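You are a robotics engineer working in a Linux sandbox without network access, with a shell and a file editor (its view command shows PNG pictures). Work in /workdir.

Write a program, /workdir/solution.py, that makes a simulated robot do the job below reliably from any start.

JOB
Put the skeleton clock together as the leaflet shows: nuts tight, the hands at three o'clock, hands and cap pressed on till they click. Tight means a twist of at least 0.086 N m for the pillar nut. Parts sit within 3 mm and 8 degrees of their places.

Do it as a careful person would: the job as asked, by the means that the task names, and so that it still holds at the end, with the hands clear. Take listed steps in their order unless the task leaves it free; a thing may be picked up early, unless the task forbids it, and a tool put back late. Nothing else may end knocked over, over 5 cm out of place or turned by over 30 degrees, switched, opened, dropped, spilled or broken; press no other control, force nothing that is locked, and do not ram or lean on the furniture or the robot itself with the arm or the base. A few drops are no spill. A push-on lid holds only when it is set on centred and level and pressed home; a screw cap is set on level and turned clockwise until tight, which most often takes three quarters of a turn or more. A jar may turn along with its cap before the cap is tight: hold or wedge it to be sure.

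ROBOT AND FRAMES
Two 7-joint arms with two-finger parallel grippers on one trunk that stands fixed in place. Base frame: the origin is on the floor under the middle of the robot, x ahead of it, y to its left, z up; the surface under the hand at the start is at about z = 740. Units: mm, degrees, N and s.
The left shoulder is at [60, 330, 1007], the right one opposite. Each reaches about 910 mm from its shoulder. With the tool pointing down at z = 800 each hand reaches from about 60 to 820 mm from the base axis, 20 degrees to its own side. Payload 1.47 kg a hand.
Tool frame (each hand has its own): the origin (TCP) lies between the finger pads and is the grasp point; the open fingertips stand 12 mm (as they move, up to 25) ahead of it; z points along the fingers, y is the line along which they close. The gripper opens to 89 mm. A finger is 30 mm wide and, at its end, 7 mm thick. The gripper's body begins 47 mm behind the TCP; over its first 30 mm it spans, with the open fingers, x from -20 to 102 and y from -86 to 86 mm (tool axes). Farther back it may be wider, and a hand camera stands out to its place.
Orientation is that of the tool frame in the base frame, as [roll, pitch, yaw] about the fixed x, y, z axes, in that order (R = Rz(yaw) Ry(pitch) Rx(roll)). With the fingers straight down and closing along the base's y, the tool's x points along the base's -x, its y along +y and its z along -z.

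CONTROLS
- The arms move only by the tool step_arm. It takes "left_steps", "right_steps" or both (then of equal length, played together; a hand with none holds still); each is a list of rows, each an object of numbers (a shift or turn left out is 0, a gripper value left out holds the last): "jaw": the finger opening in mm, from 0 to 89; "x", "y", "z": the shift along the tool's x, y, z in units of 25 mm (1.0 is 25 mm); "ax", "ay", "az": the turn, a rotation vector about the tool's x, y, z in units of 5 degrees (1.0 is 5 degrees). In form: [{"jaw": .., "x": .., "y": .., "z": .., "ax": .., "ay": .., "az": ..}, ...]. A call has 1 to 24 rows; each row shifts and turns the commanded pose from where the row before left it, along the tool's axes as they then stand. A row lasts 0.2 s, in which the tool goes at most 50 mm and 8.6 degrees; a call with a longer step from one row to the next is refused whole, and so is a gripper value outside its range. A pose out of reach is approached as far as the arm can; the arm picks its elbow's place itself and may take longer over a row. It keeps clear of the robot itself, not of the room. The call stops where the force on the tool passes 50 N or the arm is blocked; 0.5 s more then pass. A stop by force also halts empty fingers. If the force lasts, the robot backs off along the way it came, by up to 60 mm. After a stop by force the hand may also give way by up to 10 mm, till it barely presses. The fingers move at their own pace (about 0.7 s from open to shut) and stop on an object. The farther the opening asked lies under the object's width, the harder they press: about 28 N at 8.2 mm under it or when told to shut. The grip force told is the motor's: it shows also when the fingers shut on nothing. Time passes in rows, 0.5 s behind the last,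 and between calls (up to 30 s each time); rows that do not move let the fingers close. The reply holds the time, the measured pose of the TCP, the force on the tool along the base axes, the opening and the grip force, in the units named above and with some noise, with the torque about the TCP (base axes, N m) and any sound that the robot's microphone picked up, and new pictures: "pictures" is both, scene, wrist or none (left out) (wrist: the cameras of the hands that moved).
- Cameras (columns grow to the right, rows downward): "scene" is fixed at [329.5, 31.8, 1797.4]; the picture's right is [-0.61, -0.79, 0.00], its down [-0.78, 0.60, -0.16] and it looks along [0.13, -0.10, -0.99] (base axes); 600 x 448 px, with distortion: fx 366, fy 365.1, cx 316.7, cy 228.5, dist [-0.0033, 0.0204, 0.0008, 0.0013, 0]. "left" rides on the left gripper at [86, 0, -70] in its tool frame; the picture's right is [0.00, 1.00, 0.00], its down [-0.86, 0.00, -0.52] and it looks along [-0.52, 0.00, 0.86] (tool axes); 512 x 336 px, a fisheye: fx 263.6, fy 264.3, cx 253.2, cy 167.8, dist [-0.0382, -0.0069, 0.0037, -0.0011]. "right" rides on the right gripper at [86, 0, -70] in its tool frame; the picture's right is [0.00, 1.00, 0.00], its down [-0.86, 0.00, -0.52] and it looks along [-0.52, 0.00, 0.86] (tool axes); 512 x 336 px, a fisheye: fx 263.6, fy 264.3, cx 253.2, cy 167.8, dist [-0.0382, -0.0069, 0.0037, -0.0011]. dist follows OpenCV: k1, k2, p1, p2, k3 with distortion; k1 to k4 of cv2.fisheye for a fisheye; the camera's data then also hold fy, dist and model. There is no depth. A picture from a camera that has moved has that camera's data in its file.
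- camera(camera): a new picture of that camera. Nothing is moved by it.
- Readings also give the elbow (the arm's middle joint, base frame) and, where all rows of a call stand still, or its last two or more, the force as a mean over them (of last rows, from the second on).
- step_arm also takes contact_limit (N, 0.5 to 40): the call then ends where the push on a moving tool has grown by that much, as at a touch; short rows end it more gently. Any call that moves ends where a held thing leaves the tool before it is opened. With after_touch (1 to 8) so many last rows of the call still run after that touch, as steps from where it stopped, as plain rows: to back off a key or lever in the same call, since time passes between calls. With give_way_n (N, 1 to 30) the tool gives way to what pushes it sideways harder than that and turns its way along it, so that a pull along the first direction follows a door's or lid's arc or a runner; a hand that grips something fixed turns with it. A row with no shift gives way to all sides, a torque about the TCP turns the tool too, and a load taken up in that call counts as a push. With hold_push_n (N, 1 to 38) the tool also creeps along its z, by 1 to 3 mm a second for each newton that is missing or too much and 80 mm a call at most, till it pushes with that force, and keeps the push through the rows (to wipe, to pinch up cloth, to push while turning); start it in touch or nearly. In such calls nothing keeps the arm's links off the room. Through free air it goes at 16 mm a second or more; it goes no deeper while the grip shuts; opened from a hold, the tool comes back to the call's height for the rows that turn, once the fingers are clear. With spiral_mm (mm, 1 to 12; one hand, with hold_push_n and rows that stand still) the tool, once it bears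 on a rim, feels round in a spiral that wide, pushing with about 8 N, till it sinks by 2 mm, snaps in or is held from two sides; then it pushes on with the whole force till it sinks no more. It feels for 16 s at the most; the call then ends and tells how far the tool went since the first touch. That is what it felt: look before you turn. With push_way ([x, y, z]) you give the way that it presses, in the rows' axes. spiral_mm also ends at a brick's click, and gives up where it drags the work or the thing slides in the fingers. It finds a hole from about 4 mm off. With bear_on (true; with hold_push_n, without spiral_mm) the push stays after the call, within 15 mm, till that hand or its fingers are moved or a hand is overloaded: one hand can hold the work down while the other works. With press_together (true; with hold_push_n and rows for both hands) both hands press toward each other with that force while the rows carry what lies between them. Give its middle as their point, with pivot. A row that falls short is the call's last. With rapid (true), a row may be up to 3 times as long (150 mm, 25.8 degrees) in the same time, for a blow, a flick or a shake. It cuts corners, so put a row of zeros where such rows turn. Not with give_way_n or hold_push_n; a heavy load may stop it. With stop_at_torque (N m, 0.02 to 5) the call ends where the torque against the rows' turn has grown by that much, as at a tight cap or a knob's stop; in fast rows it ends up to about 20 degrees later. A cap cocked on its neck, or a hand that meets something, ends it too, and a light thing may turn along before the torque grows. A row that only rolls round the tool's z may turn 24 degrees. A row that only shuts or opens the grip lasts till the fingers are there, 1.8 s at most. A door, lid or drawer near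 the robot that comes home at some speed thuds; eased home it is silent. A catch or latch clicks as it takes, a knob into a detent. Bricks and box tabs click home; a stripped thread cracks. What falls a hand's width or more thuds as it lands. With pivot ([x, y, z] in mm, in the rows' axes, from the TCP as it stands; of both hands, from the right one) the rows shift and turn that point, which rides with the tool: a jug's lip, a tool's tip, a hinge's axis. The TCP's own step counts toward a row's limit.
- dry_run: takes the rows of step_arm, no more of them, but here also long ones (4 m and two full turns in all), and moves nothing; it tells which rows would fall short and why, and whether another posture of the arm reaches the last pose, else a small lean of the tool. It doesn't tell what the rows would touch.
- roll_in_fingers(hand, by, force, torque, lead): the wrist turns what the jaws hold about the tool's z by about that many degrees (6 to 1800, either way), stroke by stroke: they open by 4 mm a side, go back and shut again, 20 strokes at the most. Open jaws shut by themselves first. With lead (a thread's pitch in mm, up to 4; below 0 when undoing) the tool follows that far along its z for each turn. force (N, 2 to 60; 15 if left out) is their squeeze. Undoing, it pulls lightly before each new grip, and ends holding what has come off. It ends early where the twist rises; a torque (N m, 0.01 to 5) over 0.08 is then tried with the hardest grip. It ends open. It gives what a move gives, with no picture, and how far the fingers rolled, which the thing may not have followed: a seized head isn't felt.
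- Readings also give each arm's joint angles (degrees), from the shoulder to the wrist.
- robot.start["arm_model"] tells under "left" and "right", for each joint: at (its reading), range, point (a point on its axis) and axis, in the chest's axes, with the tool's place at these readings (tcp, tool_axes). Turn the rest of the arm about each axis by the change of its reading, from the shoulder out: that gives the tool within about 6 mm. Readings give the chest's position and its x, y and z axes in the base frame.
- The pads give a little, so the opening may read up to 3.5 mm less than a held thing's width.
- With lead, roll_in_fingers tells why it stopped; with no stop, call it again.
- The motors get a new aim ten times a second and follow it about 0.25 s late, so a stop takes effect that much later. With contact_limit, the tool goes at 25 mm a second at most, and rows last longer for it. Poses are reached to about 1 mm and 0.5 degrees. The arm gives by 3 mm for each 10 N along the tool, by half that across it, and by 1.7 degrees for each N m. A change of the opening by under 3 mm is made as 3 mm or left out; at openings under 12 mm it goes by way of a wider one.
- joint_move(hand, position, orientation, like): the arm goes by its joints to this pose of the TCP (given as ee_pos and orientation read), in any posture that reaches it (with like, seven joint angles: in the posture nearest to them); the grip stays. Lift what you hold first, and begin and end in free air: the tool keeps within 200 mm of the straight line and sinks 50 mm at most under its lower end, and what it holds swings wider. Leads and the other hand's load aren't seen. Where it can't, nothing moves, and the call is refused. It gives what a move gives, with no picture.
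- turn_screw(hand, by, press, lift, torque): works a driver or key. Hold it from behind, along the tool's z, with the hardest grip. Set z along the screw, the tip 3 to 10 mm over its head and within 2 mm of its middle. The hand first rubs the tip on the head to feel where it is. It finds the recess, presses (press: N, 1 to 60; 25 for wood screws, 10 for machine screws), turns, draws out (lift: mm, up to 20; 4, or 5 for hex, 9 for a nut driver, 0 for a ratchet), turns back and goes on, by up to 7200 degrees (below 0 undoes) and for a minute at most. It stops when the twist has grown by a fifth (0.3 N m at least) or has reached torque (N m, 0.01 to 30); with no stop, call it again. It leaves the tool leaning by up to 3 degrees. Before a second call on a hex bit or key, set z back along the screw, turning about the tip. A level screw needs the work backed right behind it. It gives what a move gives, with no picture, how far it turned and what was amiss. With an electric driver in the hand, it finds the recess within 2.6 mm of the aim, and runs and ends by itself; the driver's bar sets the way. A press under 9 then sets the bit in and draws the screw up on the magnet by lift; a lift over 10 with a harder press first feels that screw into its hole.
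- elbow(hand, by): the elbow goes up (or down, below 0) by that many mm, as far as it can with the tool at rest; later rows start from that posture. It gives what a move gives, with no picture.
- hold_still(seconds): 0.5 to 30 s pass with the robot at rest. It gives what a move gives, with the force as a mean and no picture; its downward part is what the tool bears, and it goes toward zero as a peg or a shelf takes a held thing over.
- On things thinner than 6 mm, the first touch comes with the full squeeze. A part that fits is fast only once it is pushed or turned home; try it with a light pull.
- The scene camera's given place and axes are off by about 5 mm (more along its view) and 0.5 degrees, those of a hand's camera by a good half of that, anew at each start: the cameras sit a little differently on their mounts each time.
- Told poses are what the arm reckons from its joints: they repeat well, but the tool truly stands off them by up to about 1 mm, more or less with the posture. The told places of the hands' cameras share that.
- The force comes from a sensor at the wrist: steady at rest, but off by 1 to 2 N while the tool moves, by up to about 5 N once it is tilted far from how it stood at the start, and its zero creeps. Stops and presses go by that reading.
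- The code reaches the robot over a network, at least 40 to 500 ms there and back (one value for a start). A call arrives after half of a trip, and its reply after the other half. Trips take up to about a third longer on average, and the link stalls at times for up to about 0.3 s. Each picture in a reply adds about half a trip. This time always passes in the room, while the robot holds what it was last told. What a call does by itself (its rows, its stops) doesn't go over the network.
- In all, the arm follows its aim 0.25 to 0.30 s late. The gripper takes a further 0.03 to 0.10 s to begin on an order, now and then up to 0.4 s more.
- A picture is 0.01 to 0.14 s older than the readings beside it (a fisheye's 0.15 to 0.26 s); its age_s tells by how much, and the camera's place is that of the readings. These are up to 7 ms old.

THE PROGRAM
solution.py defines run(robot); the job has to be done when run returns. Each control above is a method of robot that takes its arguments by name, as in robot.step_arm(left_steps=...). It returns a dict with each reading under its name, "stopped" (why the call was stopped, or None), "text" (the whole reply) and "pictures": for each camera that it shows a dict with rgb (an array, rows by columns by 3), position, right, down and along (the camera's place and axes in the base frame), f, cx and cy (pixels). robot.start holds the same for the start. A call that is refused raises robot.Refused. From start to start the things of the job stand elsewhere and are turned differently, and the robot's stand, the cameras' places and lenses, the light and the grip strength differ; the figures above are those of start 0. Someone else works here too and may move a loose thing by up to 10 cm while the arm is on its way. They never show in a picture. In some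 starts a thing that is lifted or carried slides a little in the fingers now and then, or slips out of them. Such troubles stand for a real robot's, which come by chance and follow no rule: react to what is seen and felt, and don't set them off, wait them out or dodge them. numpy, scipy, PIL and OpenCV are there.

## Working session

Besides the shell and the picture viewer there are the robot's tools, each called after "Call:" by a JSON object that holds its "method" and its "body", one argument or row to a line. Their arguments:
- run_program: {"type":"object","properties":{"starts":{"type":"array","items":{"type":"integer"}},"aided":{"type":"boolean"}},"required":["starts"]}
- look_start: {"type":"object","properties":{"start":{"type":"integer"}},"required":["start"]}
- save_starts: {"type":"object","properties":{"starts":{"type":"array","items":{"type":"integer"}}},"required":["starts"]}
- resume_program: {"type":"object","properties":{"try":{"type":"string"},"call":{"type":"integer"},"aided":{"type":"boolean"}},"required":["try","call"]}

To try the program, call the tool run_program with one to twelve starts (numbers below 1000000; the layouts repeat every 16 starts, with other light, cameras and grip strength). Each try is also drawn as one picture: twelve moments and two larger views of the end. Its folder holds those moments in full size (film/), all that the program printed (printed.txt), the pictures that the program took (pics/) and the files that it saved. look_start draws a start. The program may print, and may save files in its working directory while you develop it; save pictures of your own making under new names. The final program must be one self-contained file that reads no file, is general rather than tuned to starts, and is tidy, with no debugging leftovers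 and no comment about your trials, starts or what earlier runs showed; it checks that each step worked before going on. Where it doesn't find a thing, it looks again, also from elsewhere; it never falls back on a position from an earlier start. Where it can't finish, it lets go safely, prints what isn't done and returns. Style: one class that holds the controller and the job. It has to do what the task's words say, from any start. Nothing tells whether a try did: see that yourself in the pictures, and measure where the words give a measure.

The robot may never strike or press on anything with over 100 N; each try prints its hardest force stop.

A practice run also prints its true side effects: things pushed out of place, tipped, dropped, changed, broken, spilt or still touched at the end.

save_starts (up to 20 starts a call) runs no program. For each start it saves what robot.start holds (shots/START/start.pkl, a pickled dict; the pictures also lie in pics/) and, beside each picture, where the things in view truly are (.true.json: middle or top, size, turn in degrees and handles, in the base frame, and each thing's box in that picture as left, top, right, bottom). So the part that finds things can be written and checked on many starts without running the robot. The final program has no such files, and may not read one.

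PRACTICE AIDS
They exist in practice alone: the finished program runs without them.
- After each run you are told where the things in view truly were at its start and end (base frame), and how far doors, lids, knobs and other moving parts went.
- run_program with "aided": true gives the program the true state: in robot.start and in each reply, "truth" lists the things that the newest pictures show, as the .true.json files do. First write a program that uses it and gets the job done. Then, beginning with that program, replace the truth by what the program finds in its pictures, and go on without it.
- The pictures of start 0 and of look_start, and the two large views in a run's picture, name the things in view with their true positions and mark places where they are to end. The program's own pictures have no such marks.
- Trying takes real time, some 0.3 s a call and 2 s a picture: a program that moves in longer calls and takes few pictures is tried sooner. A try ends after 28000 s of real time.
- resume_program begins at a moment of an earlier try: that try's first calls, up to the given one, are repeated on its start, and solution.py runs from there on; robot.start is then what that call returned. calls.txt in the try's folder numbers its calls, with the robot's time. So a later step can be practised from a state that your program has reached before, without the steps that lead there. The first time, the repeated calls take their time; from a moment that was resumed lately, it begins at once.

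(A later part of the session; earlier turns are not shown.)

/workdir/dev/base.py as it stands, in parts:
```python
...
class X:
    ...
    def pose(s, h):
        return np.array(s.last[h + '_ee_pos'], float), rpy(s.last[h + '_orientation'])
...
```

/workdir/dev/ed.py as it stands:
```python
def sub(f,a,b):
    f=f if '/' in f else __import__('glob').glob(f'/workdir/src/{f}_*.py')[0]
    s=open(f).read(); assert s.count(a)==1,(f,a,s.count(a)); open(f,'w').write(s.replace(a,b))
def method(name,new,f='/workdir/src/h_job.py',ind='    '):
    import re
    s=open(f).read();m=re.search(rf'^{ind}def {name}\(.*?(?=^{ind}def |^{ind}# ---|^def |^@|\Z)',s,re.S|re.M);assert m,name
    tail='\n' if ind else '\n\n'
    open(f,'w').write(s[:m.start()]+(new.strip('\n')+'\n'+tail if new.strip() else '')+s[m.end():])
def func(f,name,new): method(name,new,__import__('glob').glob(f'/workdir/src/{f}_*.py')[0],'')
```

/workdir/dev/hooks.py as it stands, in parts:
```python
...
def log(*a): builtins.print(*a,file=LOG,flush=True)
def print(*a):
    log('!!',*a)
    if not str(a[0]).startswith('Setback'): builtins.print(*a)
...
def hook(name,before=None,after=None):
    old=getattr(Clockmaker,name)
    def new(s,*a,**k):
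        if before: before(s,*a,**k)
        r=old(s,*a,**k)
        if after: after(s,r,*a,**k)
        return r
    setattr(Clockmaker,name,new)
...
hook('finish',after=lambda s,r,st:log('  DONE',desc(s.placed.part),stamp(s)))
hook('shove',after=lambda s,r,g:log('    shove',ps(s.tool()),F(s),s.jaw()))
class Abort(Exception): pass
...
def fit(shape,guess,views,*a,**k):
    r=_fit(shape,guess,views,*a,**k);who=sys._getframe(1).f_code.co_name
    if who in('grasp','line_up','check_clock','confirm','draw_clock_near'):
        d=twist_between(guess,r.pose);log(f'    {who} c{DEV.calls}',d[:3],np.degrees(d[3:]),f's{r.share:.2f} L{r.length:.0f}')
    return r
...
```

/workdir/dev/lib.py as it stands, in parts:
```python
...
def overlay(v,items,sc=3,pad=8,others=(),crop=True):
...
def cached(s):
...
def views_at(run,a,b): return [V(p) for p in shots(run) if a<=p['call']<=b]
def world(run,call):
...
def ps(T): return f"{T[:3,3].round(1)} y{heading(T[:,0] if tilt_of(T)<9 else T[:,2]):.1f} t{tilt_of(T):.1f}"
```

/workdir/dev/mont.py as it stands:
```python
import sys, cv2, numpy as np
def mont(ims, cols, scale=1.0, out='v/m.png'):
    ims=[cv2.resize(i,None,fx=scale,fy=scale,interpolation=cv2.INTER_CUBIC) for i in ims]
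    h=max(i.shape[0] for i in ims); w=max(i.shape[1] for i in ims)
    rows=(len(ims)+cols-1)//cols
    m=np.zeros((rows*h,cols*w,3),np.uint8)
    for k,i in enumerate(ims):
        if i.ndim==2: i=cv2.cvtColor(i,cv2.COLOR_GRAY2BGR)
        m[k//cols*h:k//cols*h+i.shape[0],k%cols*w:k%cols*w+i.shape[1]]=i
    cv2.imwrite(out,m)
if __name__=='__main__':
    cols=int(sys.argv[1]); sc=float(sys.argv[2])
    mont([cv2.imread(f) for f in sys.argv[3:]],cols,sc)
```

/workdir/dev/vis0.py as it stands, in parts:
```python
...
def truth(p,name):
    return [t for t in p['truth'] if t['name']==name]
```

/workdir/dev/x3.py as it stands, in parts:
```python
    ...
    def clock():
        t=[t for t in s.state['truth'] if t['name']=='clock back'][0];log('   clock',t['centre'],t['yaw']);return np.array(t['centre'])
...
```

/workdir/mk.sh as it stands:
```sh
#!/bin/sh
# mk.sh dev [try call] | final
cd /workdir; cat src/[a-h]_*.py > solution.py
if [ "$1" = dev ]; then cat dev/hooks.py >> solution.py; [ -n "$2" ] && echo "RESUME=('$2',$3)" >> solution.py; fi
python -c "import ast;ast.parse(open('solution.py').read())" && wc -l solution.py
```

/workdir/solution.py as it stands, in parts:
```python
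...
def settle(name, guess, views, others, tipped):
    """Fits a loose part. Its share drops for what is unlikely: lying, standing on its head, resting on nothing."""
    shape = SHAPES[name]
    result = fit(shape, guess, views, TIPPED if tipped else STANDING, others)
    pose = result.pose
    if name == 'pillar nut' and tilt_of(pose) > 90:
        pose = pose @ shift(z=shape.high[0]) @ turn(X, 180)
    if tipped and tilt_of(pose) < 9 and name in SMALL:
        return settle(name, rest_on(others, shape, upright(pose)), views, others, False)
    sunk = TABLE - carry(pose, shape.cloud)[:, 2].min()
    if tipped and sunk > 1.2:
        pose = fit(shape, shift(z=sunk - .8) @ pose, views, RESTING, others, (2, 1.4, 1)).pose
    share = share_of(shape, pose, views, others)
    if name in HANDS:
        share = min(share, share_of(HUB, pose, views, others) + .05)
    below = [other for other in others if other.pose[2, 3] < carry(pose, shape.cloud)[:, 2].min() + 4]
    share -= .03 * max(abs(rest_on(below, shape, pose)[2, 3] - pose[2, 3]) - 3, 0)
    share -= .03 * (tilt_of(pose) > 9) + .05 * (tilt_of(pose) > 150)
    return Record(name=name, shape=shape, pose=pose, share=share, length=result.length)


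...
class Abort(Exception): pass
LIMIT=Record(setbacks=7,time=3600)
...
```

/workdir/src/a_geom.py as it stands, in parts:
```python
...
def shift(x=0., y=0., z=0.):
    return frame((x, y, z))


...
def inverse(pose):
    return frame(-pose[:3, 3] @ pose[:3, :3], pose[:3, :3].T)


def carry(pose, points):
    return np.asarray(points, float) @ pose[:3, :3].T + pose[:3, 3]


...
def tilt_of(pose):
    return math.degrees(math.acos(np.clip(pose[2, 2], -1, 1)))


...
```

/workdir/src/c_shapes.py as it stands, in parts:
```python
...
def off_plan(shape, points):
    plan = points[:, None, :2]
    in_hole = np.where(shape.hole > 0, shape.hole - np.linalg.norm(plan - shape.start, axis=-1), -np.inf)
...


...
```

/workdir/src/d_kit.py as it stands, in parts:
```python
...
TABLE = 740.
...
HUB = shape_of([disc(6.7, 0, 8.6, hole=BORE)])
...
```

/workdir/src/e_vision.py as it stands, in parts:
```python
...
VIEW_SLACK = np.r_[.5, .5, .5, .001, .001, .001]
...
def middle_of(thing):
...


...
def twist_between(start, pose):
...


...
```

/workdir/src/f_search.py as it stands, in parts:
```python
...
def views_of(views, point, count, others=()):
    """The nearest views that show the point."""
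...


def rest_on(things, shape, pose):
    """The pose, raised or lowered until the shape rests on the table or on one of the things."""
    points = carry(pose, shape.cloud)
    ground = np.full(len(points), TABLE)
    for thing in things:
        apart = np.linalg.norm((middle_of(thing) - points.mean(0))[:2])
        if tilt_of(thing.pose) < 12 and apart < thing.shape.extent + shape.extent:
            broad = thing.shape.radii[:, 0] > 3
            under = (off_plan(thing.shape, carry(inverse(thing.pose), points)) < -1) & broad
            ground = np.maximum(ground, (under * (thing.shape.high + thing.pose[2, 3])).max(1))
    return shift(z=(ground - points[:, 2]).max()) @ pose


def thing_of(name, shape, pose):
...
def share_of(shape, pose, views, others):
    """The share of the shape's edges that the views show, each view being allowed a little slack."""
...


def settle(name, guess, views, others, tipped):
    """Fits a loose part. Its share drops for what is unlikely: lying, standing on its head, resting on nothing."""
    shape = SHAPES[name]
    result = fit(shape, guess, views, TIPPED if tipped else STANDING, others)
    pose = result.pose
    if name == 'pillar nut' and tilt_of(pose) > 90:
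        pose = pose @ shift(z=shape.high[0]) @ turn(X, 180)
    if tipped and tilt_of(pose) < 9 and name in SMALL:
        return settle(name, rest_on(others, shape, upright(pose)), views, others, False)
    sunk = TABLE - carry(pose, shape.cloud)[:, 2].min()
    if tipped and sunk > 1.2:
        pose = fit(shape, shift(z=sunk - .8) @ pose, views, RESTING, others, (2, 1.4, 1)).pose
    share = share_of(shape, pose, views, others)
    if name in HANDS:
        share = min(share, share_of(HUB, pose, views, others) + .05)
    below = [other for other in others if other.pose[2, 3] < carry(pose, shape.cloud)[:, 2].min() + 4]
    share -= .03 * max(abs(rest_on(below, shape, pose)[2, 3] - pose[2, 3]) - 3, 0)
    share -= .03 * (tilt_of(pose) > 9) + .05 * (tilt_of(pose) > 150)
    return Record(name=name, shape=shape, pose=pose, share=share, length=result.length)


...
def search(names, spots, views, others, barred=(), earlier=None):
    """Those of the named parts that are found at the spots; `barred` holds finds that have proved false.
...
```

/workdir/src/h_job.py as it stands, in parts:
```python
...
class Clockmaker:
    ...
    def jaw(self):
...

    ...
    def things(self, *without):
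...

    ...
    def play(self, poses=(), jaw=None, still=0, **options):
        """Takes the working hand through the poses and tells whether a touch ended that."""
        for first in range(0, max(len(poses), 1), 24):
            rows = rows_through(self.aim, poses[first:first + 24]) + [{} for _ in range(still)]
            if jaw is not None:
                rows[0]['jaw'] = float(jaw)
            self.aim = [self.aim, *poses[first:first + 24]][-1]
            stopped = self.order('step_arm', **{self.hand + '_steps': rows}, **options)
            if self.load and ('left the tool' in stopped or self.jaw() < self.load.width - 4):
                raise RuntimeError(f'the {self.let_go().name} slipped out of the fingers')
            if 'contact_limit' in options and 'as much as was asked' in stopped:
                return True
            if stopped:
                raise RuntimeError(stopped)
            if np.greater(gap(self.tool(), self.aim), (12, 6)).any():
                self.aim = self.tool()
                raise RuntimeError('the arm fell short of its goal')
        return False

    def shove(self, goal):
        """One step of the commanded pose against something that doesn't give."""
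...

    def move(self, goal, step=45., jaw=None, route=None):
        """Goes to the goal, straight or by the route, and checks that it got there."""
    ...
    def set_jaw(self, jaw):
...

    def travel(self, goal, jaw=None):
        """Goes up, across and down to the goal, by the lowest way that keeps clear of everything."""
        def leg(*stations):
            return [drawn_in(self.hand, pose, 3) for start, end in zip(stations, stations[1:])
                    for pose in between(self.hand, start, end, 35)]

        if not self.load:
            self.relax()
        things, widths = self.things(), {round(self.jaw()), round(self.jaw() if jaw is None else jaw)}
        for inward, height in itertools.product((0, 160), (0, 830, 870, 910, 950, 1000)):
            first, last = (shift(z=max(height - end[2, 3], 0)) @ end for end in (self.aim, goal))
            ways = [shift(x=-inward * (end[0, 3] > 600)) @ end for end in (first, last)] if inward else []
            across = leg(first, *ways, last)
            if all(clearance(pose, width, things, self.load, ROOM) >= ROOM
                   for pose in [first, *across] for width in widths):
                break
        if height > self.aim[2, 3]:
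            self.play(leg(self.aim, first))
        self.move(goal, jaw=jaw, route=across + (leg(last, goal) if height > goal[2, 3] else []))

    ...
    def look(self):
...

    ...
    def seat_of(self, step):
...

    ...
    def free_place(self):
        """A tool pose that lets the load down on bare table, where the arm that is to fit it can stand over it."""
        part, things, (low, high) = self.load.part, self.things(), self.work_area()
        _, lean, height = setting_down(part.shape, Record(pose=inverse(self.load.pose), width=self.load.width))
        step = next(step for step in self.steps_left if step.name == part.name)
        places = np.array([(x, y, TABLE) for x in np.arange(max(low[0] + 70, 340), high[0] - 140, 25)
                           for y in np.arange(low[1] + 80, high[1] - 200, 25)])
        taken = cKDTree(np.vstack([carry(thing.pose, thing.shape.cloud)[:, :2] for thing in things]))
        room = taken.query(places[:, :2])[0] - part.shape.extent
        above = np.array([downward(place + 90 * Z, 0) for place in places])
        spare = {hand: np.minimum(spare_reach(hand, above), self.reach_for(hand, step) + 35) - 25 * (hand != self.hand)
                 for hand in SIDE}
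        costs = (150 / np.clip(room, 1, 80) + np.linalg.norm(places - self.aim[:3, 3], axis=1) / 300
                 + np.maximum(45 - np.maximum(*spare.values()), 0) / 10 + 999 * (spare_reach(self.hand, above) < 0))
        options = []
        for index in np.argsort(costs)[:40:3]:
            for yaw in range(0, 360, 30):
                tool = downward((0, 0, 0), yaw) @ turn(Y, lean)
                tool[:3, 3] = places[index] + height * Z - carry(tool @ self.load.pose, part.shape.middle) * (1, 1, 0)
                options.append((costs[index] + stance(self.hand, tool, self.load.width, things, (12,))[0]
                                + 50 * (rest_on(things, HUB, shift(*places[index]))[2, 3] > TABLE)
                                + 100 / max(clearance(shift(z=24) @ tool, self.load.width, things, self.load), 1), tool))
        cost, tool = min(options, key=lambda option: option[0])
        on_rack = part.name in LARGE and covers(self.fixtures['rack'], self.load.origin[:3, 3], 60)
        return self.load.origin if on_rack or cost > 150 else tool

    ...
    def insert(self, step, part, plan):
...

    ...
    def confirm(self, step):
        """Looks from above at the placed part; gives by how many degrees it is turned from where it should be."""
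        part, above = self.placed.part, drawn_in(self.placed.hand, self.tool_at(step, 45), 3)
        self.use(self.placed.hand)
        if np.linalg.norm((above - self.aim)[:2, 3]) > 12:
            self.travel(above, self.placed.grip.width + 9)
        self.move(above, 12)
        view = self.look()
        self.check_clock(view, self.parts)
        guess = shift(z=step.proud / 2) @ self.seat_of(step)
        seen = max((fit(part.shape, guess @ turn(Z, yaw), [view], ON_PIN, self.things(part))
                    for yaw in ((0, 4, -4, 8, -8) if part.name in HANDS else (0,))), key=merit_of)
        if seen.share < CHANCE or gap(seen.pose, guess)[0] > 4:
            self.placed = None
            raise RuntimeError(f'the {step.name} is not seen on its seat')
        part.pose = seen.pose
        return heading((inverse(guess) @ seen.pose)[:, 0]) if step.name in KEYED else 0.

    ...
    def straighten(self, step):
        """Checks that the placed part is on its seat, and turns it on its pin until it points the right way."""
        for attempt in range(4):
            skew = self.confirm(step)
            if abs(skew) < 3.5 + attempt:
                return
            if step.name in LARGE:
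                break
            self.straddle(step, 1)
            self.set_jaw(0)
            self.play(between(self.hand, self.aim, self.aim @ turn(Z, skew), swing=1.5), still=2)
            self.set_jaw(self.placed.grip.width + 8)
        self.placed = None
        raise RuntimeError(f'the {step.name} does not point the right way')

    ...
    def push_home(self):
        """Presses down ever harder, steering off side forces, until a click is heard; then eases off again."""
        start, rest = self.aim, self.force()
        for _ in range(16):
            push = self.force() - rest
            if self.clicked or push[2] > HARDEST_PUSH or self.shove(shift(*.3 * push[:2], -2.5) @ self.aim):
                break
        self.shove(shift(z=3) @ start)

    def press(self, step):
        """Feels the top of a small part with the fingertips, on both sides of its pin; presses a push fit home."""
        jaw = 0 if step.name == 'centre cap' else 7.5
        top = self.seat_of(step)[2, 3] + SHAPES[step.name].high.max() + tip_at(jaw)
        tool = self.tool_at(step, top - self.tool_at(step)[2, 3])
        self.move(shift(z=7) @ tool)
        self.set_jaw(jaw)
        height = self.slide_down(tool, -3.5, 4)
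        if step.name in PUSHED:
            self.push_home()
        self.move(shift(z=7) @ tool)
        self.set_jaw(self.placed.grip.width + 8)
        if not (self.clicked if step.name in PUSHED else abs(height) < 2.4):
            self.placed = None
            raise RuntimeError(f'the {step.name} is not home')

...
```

```bash
cd /workdir; awk '/^== /{f=1} f' runs/017_start2/log.txt | cut -c1-200 | head -70; echo; awk '/^== minute/{f=1} f' runs/017_start10/log.txt | cut -c1-200 | head -60
```

```text
== pillar nut [c72 t122 cpu24]
  examine pillar nut [ 468.7 -253.6  740. ] y0.1 t0.0 s0.83 (err [-0.  0. -0.] y-19.0 t0)
   -> right pillar nut [ 468.5 -253.8  739.7] y127.0 t0.0 s0.81 (err [-0.  0. -1.] y-19.0 t0) [c78 t148 cpu25] J[31, 3, -22, 139, 7, 37, -86] side 8 ez 1297
  grasp pillar nut left w 20 jaw 36 tilt 0 roll 2 cost 0.0
    joints park [c79 t152 cpu25] J[13, -48, -10, 149, -8, 78, 8] side -51 ez 1243
    grasp c84 [-0.5  0.7  0. ] [0.  0.  0.1] s0.84 L177
   held 19.2 [-0.2 -0.6  0. ] [ 0.5 -0.1  0.5]
    line_up c91 [-0.1  0.5  0.1] [ 0.3  0.7 -0. ] s0.73 L191
    slide to 3.0: 7.3 [-0.1  0.6] [ 0.  -0.1  0.3]
    slide to 3.0: 3.7 [ 0.1 -0.2] [ 1.5 -0.4  0. ]
    slide to -1.5: 3.7 [ 0.1 -0.2] [0.4 0.1 1.3]
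    slide to 3.0: 2.0 [-0.3  0.3] [ 0.2 -0.1  0.2]
    rolled 1080.0 7 [660.7 100.3 832.2] y162.9 t179.5 [0.0, 0.08, -0.02]
    stop [c107 t327 cpu26] the twist at the wrist rose to the torque asked for [0.4 0.  0.4]
    rolled 1031.0 8 [662.   99.7 833.8] y-138.7 t179.6 [0.0, 0.06, -0.01]
    stop [c109 t339 cpu26] the twist at the wrist rose to the torque asked for [0.3 0.1 0.1]
    rolled 1.0 2 [660.7  99.6 834.1] y-149.4 t180.0 [-0.01, 0.05, -0.01]
    slide to -3.5: 0.2 [0.  0.2] [-0.1  0.5  0.8]
  DONE pillar nut [662.1 100.7 805.5] y-90.9 t0.2 s0.81 (err [0. 1. 2.] y20.0 t0) [c120 t355 cpu26]
== minute hand [c120 t355 cpu26]
  examine minute hand [716.3  58.3 740.1] y-2.2 t0.0 s0.79 (err [-0.  0.  0.] y-2.0 t0)
   -> left minute hand [716.4  58.3 740.1] y-2.5 t0.0 s0.77 (err [-0.  0.  0.] y-2.0 t0) [c126 t366 cpu28] J[8, 49, 22, 68, -16, 60, -72] side 39 ez 1161
  grasp minute hand left w 13.4 jaw 29.4 tilt 0 roll 95 cost 0.0
    grasp c130 [-0.1 -0.4 -0.1] [-0.  -0.   0.1] s0.73 L355
   held 13.2 [ 0.   0.  -1.4] [0.2 0.  0.5]
    line_up c137 [-0.6  0.7 -0.1] [-0.4 -1.  -0.6] s0.65 L442
    slide to 10.0: 9.4 [-0.5 -0.1] [0.6 0.  0.2]
    slide to -1.5: 0.2 [-0.4 -0.1] [-1.   0.7  3.7]
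    slide to -3.5: 1.5 [-0.3 -0. ] [0.  0.1 1.1]
    shove [595.5 101.6 873.6] y-16.3 t179.7 [-0.1  0.5  4.7] 8.4
    shove [595.4 101.7 873.5] y-16.3 t179.5 [-0.9  0.2  7. ] 8.4
    shove [595.5 101.6 873.4] y-15.8 t179.8 [-2.2  0.4 10.6] 8.4
    shove [595.4 101.6 873.3] y-15.8 t179.6 [-3.3  1.6 14.2] 8.4
    heard snap
    shove [595.2 101.3 872.3] y-16.2 t179.2 [-0.5  0.2 14.4] 4.8
    shove [594.6 101.2 872.8] y-16.3 t179.9 [ 4.6 -2.7 -5.4] 4.8
    stop [c156 t416 cpu29] stopped in row 1 (left hand): the held thing left the tool; the commanded pose is now the measured one [ 0.4 -0.1  0.3]
!! Setback: stopped in row 1 (left hand): the held thing left the tool; the commanded pose is now the measured one
  recover [c156 t416 cpu29] [596.1 102.  879.6] y-15.8 t179.7 6.8 J[19, 26, 5, 96, -3, 57, 9] side 9 ez 1246 ["left joints allow a turn about the tool's z of: [210.0, -200.0]", 'stopped in row 1 (left
    slide to 1.0: 5.4 [ 0.2 -0.2] [-0.1  0.2  1.1]
!! Setback: the fingers do not get round the minute hand
  recover [c162 t425 cpu29] [594.3 102.8 892.7] y-15.8 t179.7 6.8 J[19, 25, 5, 96, -3, 59, 9] side 8 ez 1250 ["left joints allow a turn about the tool's z of: [210.0, -200.0]"]
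    slide to 1.0: 5.4 [-0.7 -0.5] [0.5 0.1 1.1]
!! Setback: the fingers do not get round the minute hand
  recover [c168 t433 cpu29] [594.1 102.5 893.1] y-15.8 t179.7 6.8 J[19, 25, 5, 96, -3, 59, 9] side 9 ez 1250 ["left joints allow a turn about the tool's z of: [210.0, -200.0]"]
    slide to 1.0: 5.5 [ 0.4 -0.2] [ 0.1 -0.1  0.6]
!! Setback: the fingers do not get round the minute hand
  recover [c174 t441 cpu29] [594.5 102.4 892.4] y-16.3 t179.9 6.8 J[18, 25, 6, 96, -3, 59, 8] side 9 ez 1250 ["left joints allow a turn about the tool's z of: [210.0, -180.0]"]
    slide to 1.0: 5.7 [-0.   0.1] [0.3 0.  1. ]
!! Setback: the fingers do not get round the minute hand
  recover [c180 t449 cpu29] [593.5 103.1 892.9] y-16.1 t179.9 6.8 J[18, 25, 6, 96, -3, 59, 9] side 9 ez 1251 ["left joints allow a turn about the tool's z of: [210.0, -180.0]"]
    slide to 1.0: 5.6 [ 0.1 -0.2] [ 0.4 -0.3  1. ]
!! Setback: the fingers do not get round the minute hand
  recover [c186 t457 cpu30] [594.3 102.9 892.7] y-16.1 t179.7 6.8 J[18, 25, 6, 96, -3, 58, 9] side 9 ez 1251 ["left joints allow a turn about the tool's z of: [210.0, -180.0]"]
    slide to 1.0: 5.5 [ 0.6 -0.1] [0.4 0.2 0.7]
!! Setback: the fingers do not get round the minute hand
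  recover [c192 t466 cpu30] [593.5 102.6 892. ] y-16.1 t179.8 6.8 J[18, 25, 6, 97, -3, 58, 9] side 10 ez 1251 ["left joints allow a turn about the tool's z of: [210.0, -180.0]"]
    slide to 1.0: 5.5 [ 0.8 -0.1] [0.3 0.  0.9]
!! Setback: the fingers do not get round the minute hand
  recover [c198 t474 cpu30] [594.3 102.7 892.2] y-15.9 t179.9 6.8 J[18, 25, 6, 96, -3, 59, 9] side 9 ez 1250 ["left joints allow a turn about the tool's z of: [210.0, -180.0]"]
end [c198 t474 cpu30]

== minute hand [c114 t376 cpu25]
  examine minute hand [785.7  99.  739.9] y-3.6 t0.0 s0.71 (err [ 1. -0.  0.] y-3.0 t0)
   -> left None [c120 t390 cpu28] J[4, 58, 21, 59, -18, 53, -73] side 36 ez 1120
  examine minute hand [831.7 -18.4 747.9] y179.1 t89.8 s0.55 (err [  41. -118.   11.] y-3.0 t0)
   -> left minute hand [830.9 -24.  745.7] y-0.5 t83.9 s0.40 (err [  48. -123.    3.] y-3.0 t0) [c126 t404 cpu30] J[30, 66, -12, 48, 9, 42, 79] side -14 ez 1081
!! Setback: there is no way to grip the minute hand
  recover [c126 t404 cpu30] [797.9   8.  823.9] y-15.9 t155.0 88.7 J[30, 66, -12, 48, 9, 42, 79] side -14 ez 1081 ["left joints allow a turn about the tool's z of: [270.0, -100.0]"]
== minute hand [c126 t404 cpu30]
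  examine minute hand [830.9 -24.  745.7] y-0.5 t83.9 s0.40 (err [  48. -123.    3.] y-3.0 t0)
   -> left minute hand [831.2 -21.6 745.6] y-0.3 t81.6 s0.37 (err [  49. -121.    3.] y-3.0 t0) [c132 t417 cpu31] J[11, 64, 22, 58, -25, 31, -71] side 39 ez 1091
!! Setback: there is no way to grip the minute hand
  recover [c132 t417 cpu31] [798.5   5.2 814.9] y-30.0 t149.4 88.7 J[11, 64, 22, 58, -25, 31, -71] side 39 ez 1091 ["left joints allow a turn about the tool's z of: [110.0, -280.0]"]
== minute hand [c132 t417 cpu31]
  examine minute hand [831.2 -21.6 745.6] y-0.3 t81.6 s0.37 (err [  49. -121.    3.] y-3.0 t0)
   -> left minute hand [830.9 -21.  745.6] y-0.2 t80.3 s0.36 (err [  48. -120.    3.] y-3.0 t0) [c138 t429 cpu32] J[31, 62, -12, 60, 11, 29, 78] side -21 ez 1098
!! Setback: there is no way to grip the minute hand
  recover [c138 t429 cpu32] [799.2   7.9 815.3] y-17.2 t149.3 88.7 J[31, 62, -12, 60, 11, 29, 78] side -21 ez 1098 ["left joints allow a turn about the tool's z of: [280.0, -110.0]"]
== minute hand [c138 t429 cpu32]
  examine minute hand [830.9 -21.  745.6] y-0.2 t80.3 s0.36 (err [  48. -120.    3.] y-3.0 t0)
   -> left minute hand [831.2  -9.8 745.8] y-1.8 t79.4 s0.36 (err [  47. -177.    3.] y-3.0 t0) [c144 t440 cpu33] J[11, 64, 22, 59, -24, 30, -71] side 40 ez 1094
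!! Setback: there is no way to grip the minute hand
  recover [c144 t440 cpu33] [798.3   8.3 816. ] y-29.6 t149.2 88.7 J[11, 64, 22, 59, -24, 30, -71] side 40 ez 1094 ["left joints allow a turn about the tool's z of: [110.0, -280.0]"]
== minute hand [c144 t440 cpu33]
  examine minute hand [831.2  -9.8 745.8] y-1.8 t79.4 s0.36 (err [  47. -177.    3.] y-3.0 t0)
   -> left None [c150 t453 cpu37] J[33, 64, -15, 57, 15, 30, 76] side -25 ez 1089
    joints park [c168 t488 cpu37] J[-10, -47, 8, 149, 6, 78, -6] side -40 ez 1244
stock [c193 t526 cpu51] 
     clock [622.1 158.5 740. ] y-86.6 t0.2 s0.53 
     peg board [667.7 -55.1 740.1] y0.0 t0.1 s0.79 
     rack [627.5 402.1 740. ] y9.3 t0.1 s0.65 
     leaflet [834.7 124.9 739.7] y179.5 t60.9 s1.00 
     enamel dial [561.4 391.1 752. ] y-80.7 t0.0 s0.56 (err [0. 0. 0.] y-80.0 t0) 
     front plate [703.4 415.3 752. ] y-80.5 t0.0 s0.71 (err [0. 0. 0.] y-80.0 t0) 
     escape wheel [ 750.6 -159.3  740.2] y-0.5 t0.0 s0.78 (err [ 0. -0.  1.] y95.0 t0) 
     hour wheel [693.6 -64.1 748.2] y-0.4 t0.0 s0.77 (err [ 1. -0.  1.] y97.0 t0) 
     hour hand [451.8  48.  740. ] y-15.4 t0.0 s0.78 (err [ 1. -1.  0.] y-15.0 t0) 
     blued anchor [ 812.9 -192.6  739.9] y-78.5 t0.0 s0.76 (err [1. 1. 0.] y-78.0 t0) 
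     copper wheel [543.7 -29.6 748. ] y-0.8 t0.1 s0.70 (err [ 1. -1.  1.] y-106.0 t0) 
     spring barrel [ 713.  -225.2  740.2] y-0.8 t0.1 s0.63 (err [ 1. -0. -0.] y87.0 t0) 
     pillar nut [606.7 -25.3 747.9] y-0.1 t0.0 s0.86 (err [ 1. -0.  0.] y-7.0 t0) 
     pillar nut [609.9  42.3 749.7] y-89.3 t89.2 s0.67 (err [-0. -0. -0.] y1.0 t90) 
     centre cap [ 565.9 -149.8  740. ] y89.6 t0.0 s0.40 (err [ 1.  1. -1.] y-5.0 t90) 
     small wheel [539.6 -89.2 747.7] y0.5 t0.1 s0.77 (err [ 1. -0. -1.] y-63.0 t0) 
     great wheel [767.4 155.6 739.9] y-2.2 t0.2 s0.82 (err [ 0. -0.  0.] y80.0 t0) 
     minute hand [520.9 -95.1 746.1] y-0.2 t90.2 s0.50 (err [-262. -262.    1.] y-3.0 t0) 
     missing []
  examine minute hand [520.9 -95.1 746.1] y-0.2 t90.2 s0.50 (err [-262. -262.    1.] y-3.0 t0)
   -> right None [c199 t553 cpu57] J[0, 21, 26, 118, -9, 43, -75] side -40 ez 1264
    joints park [c224 t603 cpu57] J[10, -48, -8, 150, -6, 77, 6] side -39 ez 1243
stock [c241 t631 cpu69] 
     clock [622.1 158.5 740. ] y-86.6 t0.2 s0.53 
     peg board [667.6 -55.1 740. ] y-0.0 t0.2 s0.78 
     rack [627.2 402.2 740.2] y9.3 t0.1 s0.74 
     leaflet [834.7 124.9 739.7] y179.5 t60.9 s1.00 
     enamel dial [561.4 389.4 752.2] y-80.6 t0.0 s0.56 (err [ 0. -2.  1.] y-80.0 t0) 
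     front plate [703.5 415.9 752.2] y-80.4 t0.0 s0.74 (err [0. 1. 0.] y-80.0 t0) 
     escape wheel [ 750.7 -159.5  740.2] y-0.7 t0.1 s0.78 (err [ 1. -0.  1.] y95.0 t0) 
     hour wheel [693.6 -64.4 748.2] y-0.5 t0.1 s0.78 (err [ 1. -0.  1.] y97.0 t0) 
     hour hand [451.7  48.3 740. ] y-15.9 t0.0 s0.77 (err [ 1. -0.  0.] y-15.0 t0) 
     blued anchor [ 812.7 -192.7  739.9] y-78.4 t0.0 s0.73 (err [1. 1. 0.] y-78.0 t0) 
```

```bash
cd /workdir/dev; export OMP_NUM_THREADS=1 OPENBLAS_NUM_THREADS=1; python - <<'EOF'
from lib import *
w=world('017_start10',114);a=[p for p in w.parts if p.name=='minute hand'][0];others=[t for t in w.things if t is not a]
vs=views_at('017_start10',114,120)
print([(t['name'],t['centre'],t['yaw']) for v in vs for t in v.p['truth'] if t['name']=='minute hand'])
r=settle('minute hand',a.pose,vs,others,False);print(ps(r.pose),r.share,share_of(r.shape,r.pose,vs,others),share_of(HUB,r.pose,vs,others))
b=[p for p in world('017_start10',120).parts if p.name=='minute hand'][0]
cv2.imwrite('../v/a.png',np.hstack([overlay(v,[(a.shape,a.pose),(b.shape,b.pose)],2,20,crop=False)[100:,200:820] for v in vs]))
EOF
```

```text
[('minute hand', [787.0, 133.0, 744.0], -3.0), ('minute hand', [787.0, 133.0, 744.0], -3.0), ('minute hand', [787.0, 133.0, 744.0], -3.0)]
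[785.7  98.7 739.8] y-3.3 t0.0 0.27550039044803354 0.7318135811745489 0.7368136703060986
```

View /workdir/v/a.png

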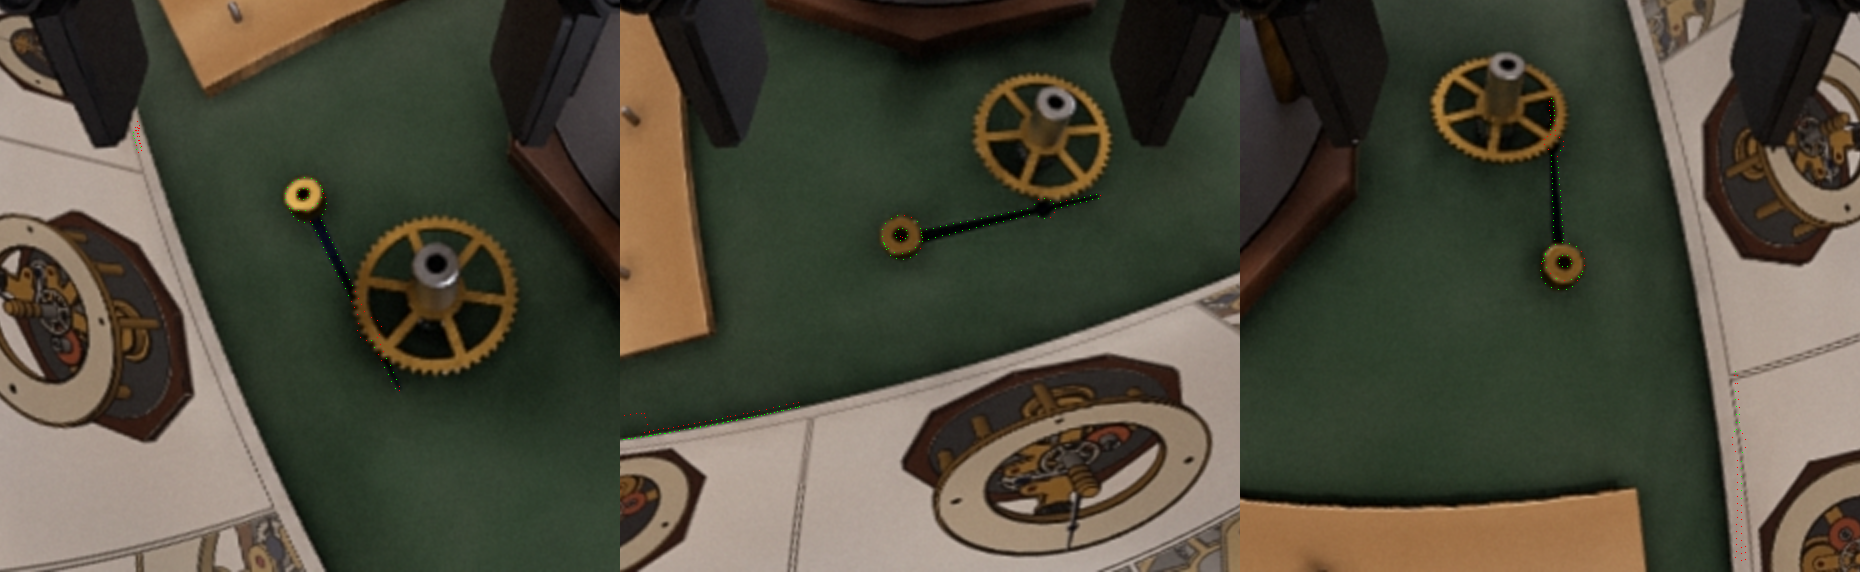

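```bash
cd /workdir; python - <<'EOF'
import sys;sys.path.insert(0,'dev')
from ed import *
func('f','rest_on','''
def rest_on(things, shape, pose):
    """The pose, lowered or raised a little until the shape rests on the table or on one of the things."""
    points = carry(pose, shape.cloud)
    ground = np.full(len(points), TABLE)
    for thing in things:
        apart = np.linalg.norm((middle_of(thing) - points.mean(0))[:2])
        if tilt_of(thing.pose) < 12 and apart < thing.shape.extent + shape.extent:
            tops, broad = thing.shape.high + thing.pose[2, 3], thing.shape.radii[:, 0] > 3
            under = (off_plan(thing.shape, carry(inverse(thing.pose), points)) < -1) & broad & (tops < points[:, 2:] + 6)
            ground = np.maximum(ground, (under * tops).max(1))
    return shift(z=(ground - points[:, 2]).max()) @ pose
''')
sub('f','''    below = [other for other in others if other.pose[2, 3] < carry(pose, shape.cloud)[:, 2].min() + 4]
    share -= .03 * max(abs(rest_on(below, shape, pose)''','''    share -= .03 * max(abs(rest_on(others, shape, pose)''')
sub('h','''rest_on(things, HUB, shift(*places[index]))''','''rest_on(things, HUB, shift(*places[index] + 30 * Z))''')
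sub('h','''            if stopped:
                raise RuntimeError(stopped)
            if np.greater''','''            if 'left the tool' in stopped:
                return False
            if stopped:
                raise RuntimeError(stopped)
            if np.greater''')
sub('h','''        self.shove(shift(z=3) @ start)
''','''        self.shove(start)
''')
sub('h','''            self.push_home()
        self.move(shift(z=7) @ tool)
        self.set_jaw(self.placed.grip.width + 8)
''','''            self.push_home()
        self.open_fingers(self.placed.grip.width + 8)
''')
sub('h','''    def travel(self''','''    def open_fingers(self, jaw):
        for _ in range(3):
            if self.jaw() < jaw - 2:
                self.set_jaw(jaw)

    def travel(self''')
sub('h','''        self.move(above, 12)
        view = self.look()''','''        self.open_fingers(self.placed.grip.width + 8)
        self.move(above, 12)
        view = self.look()''')
sub('h','''            self.travel(above, self.placed.grip.width + 9)''','''            self.travel(above, self.placed.grip.width + 8)''')
sub('h','''            self.set_jaw(self.placed.grip.width + 8)
        self.placed = None''','''        self.placed = None''')
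sub('/workdir/dev/hooks.py',"'check_clock','confirm',","'check_clock','confirm','<genexpr>',") if 0 else None
sub('/workdir/dev/hooks.py',"hook('shove'","""hook('confirm',after=lambda s,r,st:log(f'    confirm c{DEV.calls} skew {r:.1f}',twist_between(s.seat_of(st),s.placed.part.pose)[:3]))
def _cc(s,r,v,o): log('    clock',ps(s.clock.pose),f'{s.clock.share:.2f}',[(t['centre'][:2],t['yaw']) for t in DEV.truth.get('clock back',[])])
hook('check_clock',after=_cc)
hook('shove'""")
EOF
cd dev; export OMP_NUM_THREADS=1 OPENBLAS_NUM_THREADS=1; python - <<'EOF'
from lib import *
A,L=cached(6);t=[t for t in L if t['name']=='hour hand'][0];print(t['centre'],t['tilt'],t['yaw'])
for tag in ('close hour hand','survey'):
    vs=[v for v in A if v.tag==tag]
    r=search(['hour hand'],[np.array(t['centre'])*(1,1,0)+750*Z],vs,[])
    for p in r:
        W=views_of(vs,middle_of(p),4);print(tag,ps(p.pose),p.share,share_of(p.shape,p.pose,W,[]),share_of(HUB,p.pose,W,[]))
for c0,c1 in ((114,120),(120,126),(150,193),(199,241)):
    w=world('017_start10',c1);b=[p for p in w.parts if p.name=='minute hand'][0];others=[t for t in w.things if t is not b]
    W=views_of(views_at('017_start10',c0,c1),middle_of(b),4);print(ps(b.pose),b.share,share_of(b.shape,b.pose,W,others),share_of(HUB,b.pose,W,others),[ (round(f.share,2),round(f.length)) for f in [fit(HUB,b.pose,[v],VIEW_SLACK,others,(1.4,1)) for v in W]])
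EOF
```

```text
[575.0, -47.0, 746.0] 90 -86.0
close hour hand [569.8 -25.8 748.2] y1.2 t93.8 0.44992148662169773 0.4799214866216977 0.6037664116816488
survey [574.4 -25.6 740. ] y-94.8 t0.0 0.3858051652391439 0.3858051652391439 0.4367710758922404
[831.7 -18.4 747.9] y179.1 t89.8 0.5451122068229064 0.47915635987959987 0.5251122068229064 [(0.0, 0), (np.float64(0.53), 83)]
[830.9 -24.  745.7] y-0.5 t83.9 0.3959562720429858 0.4183656206641428 0.3759562720429858 [(np.float64(0.68), 74), (0.0, 0), (np.float64(0.28), 51), (np.float64(0.18), 92)]
[520.9 -95.1 746.1] y-0.2 t90.2 0.49518943919085423 0.5884134893219265 0.47518943919085427 [(np.float64(0.58), 60), (np.float64(0.15), 38), (np.float64(0.57), 53), (np.float64(0.5), 52)]
[ 520.9 -173.4  746.4] y179.7 t91.8 0.38997206053786804 0.5018226519599491 0.2656101010259303 [(np.float64(0.03), 81), (np.float64(0.42), 63), (np.float64(0.48), 65), (np.float64(0.12), 31)]
```

```bash
cd /workdir; python - <<'EOF'
import sys;sys.path.insert(0,'dev')
from ed import *
sub('f','''share_of(HUB, pose, views, others) + .05)''','''share_of(HUB, pose, views, others) + (-.08 if tipped else .05))''')
EOF
cat > dev/x4.py <<'EOF'
ORDER=[STEPS[13],STEPS[14],STEPS[12]]
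STEPS=ORDER+[s for s in STEPS if not any(s is o for o in ORDER)]
def _stop(s,st,part,plan):
    if st.name=='hour hand': raise Abort()
hook('insert',before=_stop)
LIMIT.setbacks=4
EOF
./mk.sh dev; cat dev/x4.py >> solution.py
```

```text
1829 solution.py
```

Call:
{"method": "run_program", "body": {
  "starts": [6,10],
  "aided": true
}}

```text
start 6: the program ran to its end; ended at 413 s after 201 calls; force stops 0; side effects: none; picture: runs/018_start6/film.png
truly, at the start (base frame, mm): clock back middle [667.0, 146.0, 797.0], turned 91.0 degrees; spring barrel middle [768.0, -263.0, 760.0], turned 136.0 degrees; great wheel middle [834.0, 210.0, 759.0], turned -134.0 degrees; copper wheel middle [517.0, -143.0, 759.0], turned -17.0 degrees; escape wheel middle [693.0, -130.0, 767.0], turned -84.0 degrees; blued anchor middle [564.0, -120.0, 747.0], turned -170.0 degrees; front plate middle [772.0, 446.0, 755.0], turned -16.0 degrees; small wheel middle [866.0, 74.0, 747.0], turned 99.0 degrees; hour wheel middle [471.0, 50.0, 752.0], turned -57.0 degrees; enamel dial middle [586.0, 390.0, 756.0], turned -99.0 degrees; pillar nut middle [704.0, 21.0, 753.0], turned -1.0 degrees; pillar nut middle [674.0, -76.0, 753.0], turned -33.0 degrees; pillar nut middle [676.0, -198.0, 746.0], turned -26.0 degrees; hour hand middle [575.0, -47.0, 746.0], turned -86.0 degrees; minute hand middle [804.0, 104.0, 744.0], turned -3.0 degrees; centre cap middle [446.0, -58.0, 747.0], turned -49.0 degrees
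truly, at the end (base frame, mm): clock back middle [667.0, 146.0, 797.0], turned 91.0 degrees; spring barrel middle [768.0, -263.0, 760.0], turned 136.0 degrees; great wheel middle [834.0, 210.0, 759.0], turned -134.0 degrees; copper wheel middle [517.0, -143.0, 759.0], turned -17.0 degrees; escape wheel middle [693.0, -130.0, 767.0], turned -84.0 degrees; blued anchor middle [564.0, -120.0, 747.0], turned -170.0 degrees; front plate middle [772.0, 446.0, 755.0], turned -16.0 degrees; small wheel middle [866.0, 74.0, 747.0], turned 99.0 degrees; hour wheel middle [471.0, 50.0, 752.0], turned -57.0 degrees; enamel dial middle [586.0, 390.0, 756.0], turned -99.0 degrees; pillar nut middle [704.0, 21.0, 753.0], turned -1.0 degrees; pillar nut middle [674.0, -76.0, 753.0], turned -33.0 degrees; pillar nut middle [676.0, -198.0, 746.0], turned -26.0 degrees; hour hand middle [404.0, -89.0, 744.0], turned 162.0 degrees; minute hand middle [633.0, 144.0, 843.0], turned 94.0 degrees; centre cap middle [667.0, 146.0, 854.0], turned -18.0 degrees
aborted at hour hand
[c201 t413 cpu70] setbacks 1

start 10: the program ran to its end; ended at 431 s after 202 calls; force stops 0; side effects: none; picture: runs/018_start10/film.png
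truly, at the start (base frame, mm): clock back middle [622.0, 158.0, 797.0], turned -87.0 degrees; spring barrel middle [712.0, -225.0, 760.0], turned 87.0 degrees; great wheel middle [767.0, 156.0, 759.0], turned 80.0 degrees; copper wheel middle [543.0, -29.0, 767.0], turned -106.0 degrees; escape wheel middle [750.0, -159.0, 759.0], turned 95.0 degrees; blued anchor middle [812.0, -197.0, 759.0], turned -78.0 degrees; front plate middle [720.0, 418.0, 760.0], turned -80.0 degrees; small wheel middle [539.0, -89.0, 755.0], turned -63.0 degrees; hour wheel middle [693.0, -64.0, 760.0], turned 97.0 degrees; enamel dial middle [561.0, 391.0, 756.0], turned -80.0 degrees; pillar nut middle [610.0, 37.0, 750.0], turned 1.0 degrees; pillar nut middle [606.0, -25.0, 753.0], turned -7.0 degrees; pillar nut middle [490.0, -116.0, 746.0], turned 168.0 degrees; hour hand middle [471.0, 43.0, 744.0], turned -15.0 degrees; minute hand middle [787.0, 133.0, 744.0], turned -3.0 degrees; centre cap middle [565.0, -151.0, 747.0], turned -5.0 degrees
truly, at the end (base frame, mm): clock back middle [622.0, 158.0, 797.0], turned -87.0 degrees; spring barrel middle [712.0, -225.0, 760.0], turned 87.0 degrees; great wheel middle [763.0, 156.0, 759.0], turned 80.0 degrees; copper wheel middle [594.0, -89.0, 764.0], turned -119.0 degrees; escape wheel middle [750.0, -159.0, 759.0], turned 95.0 degrees; blued anchor middle [812.0, -197.0, 759.0], turned -78.0 degrees; front plate middle [720.0, 418.0, 760.0], turned -80.0 degrees; small wheel middle [539.0, -89.0, 755.0], turned -63.0 degrees; hour wheel middle [693.0, -64.0, 760.0], turned 97.0 degrees; enamel dial middle [561.0, 391.0, 756.0], turned -80.0 degrees; pillar nut middle [610.0, 37.0, 750.0], turned 1.0 degrees; pillar nut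 middle [606.0, -25.0, 753.0], turned -7.0 degrees; pillar nut middle [490.0, -116.0, 746.0], turned 168.0 degrees; hour hand middle [471.0, 43.0, 744.0], turned -15.0 degrees; minute hand middle [656.0, 160.0, 843.0], turned -87.0 degrees; centre cap middle [622.0, 158.0, 854.0], turned -1.0 degrees
aborted at hour hand
[c202 t430 cpu42] setbacks 0
```

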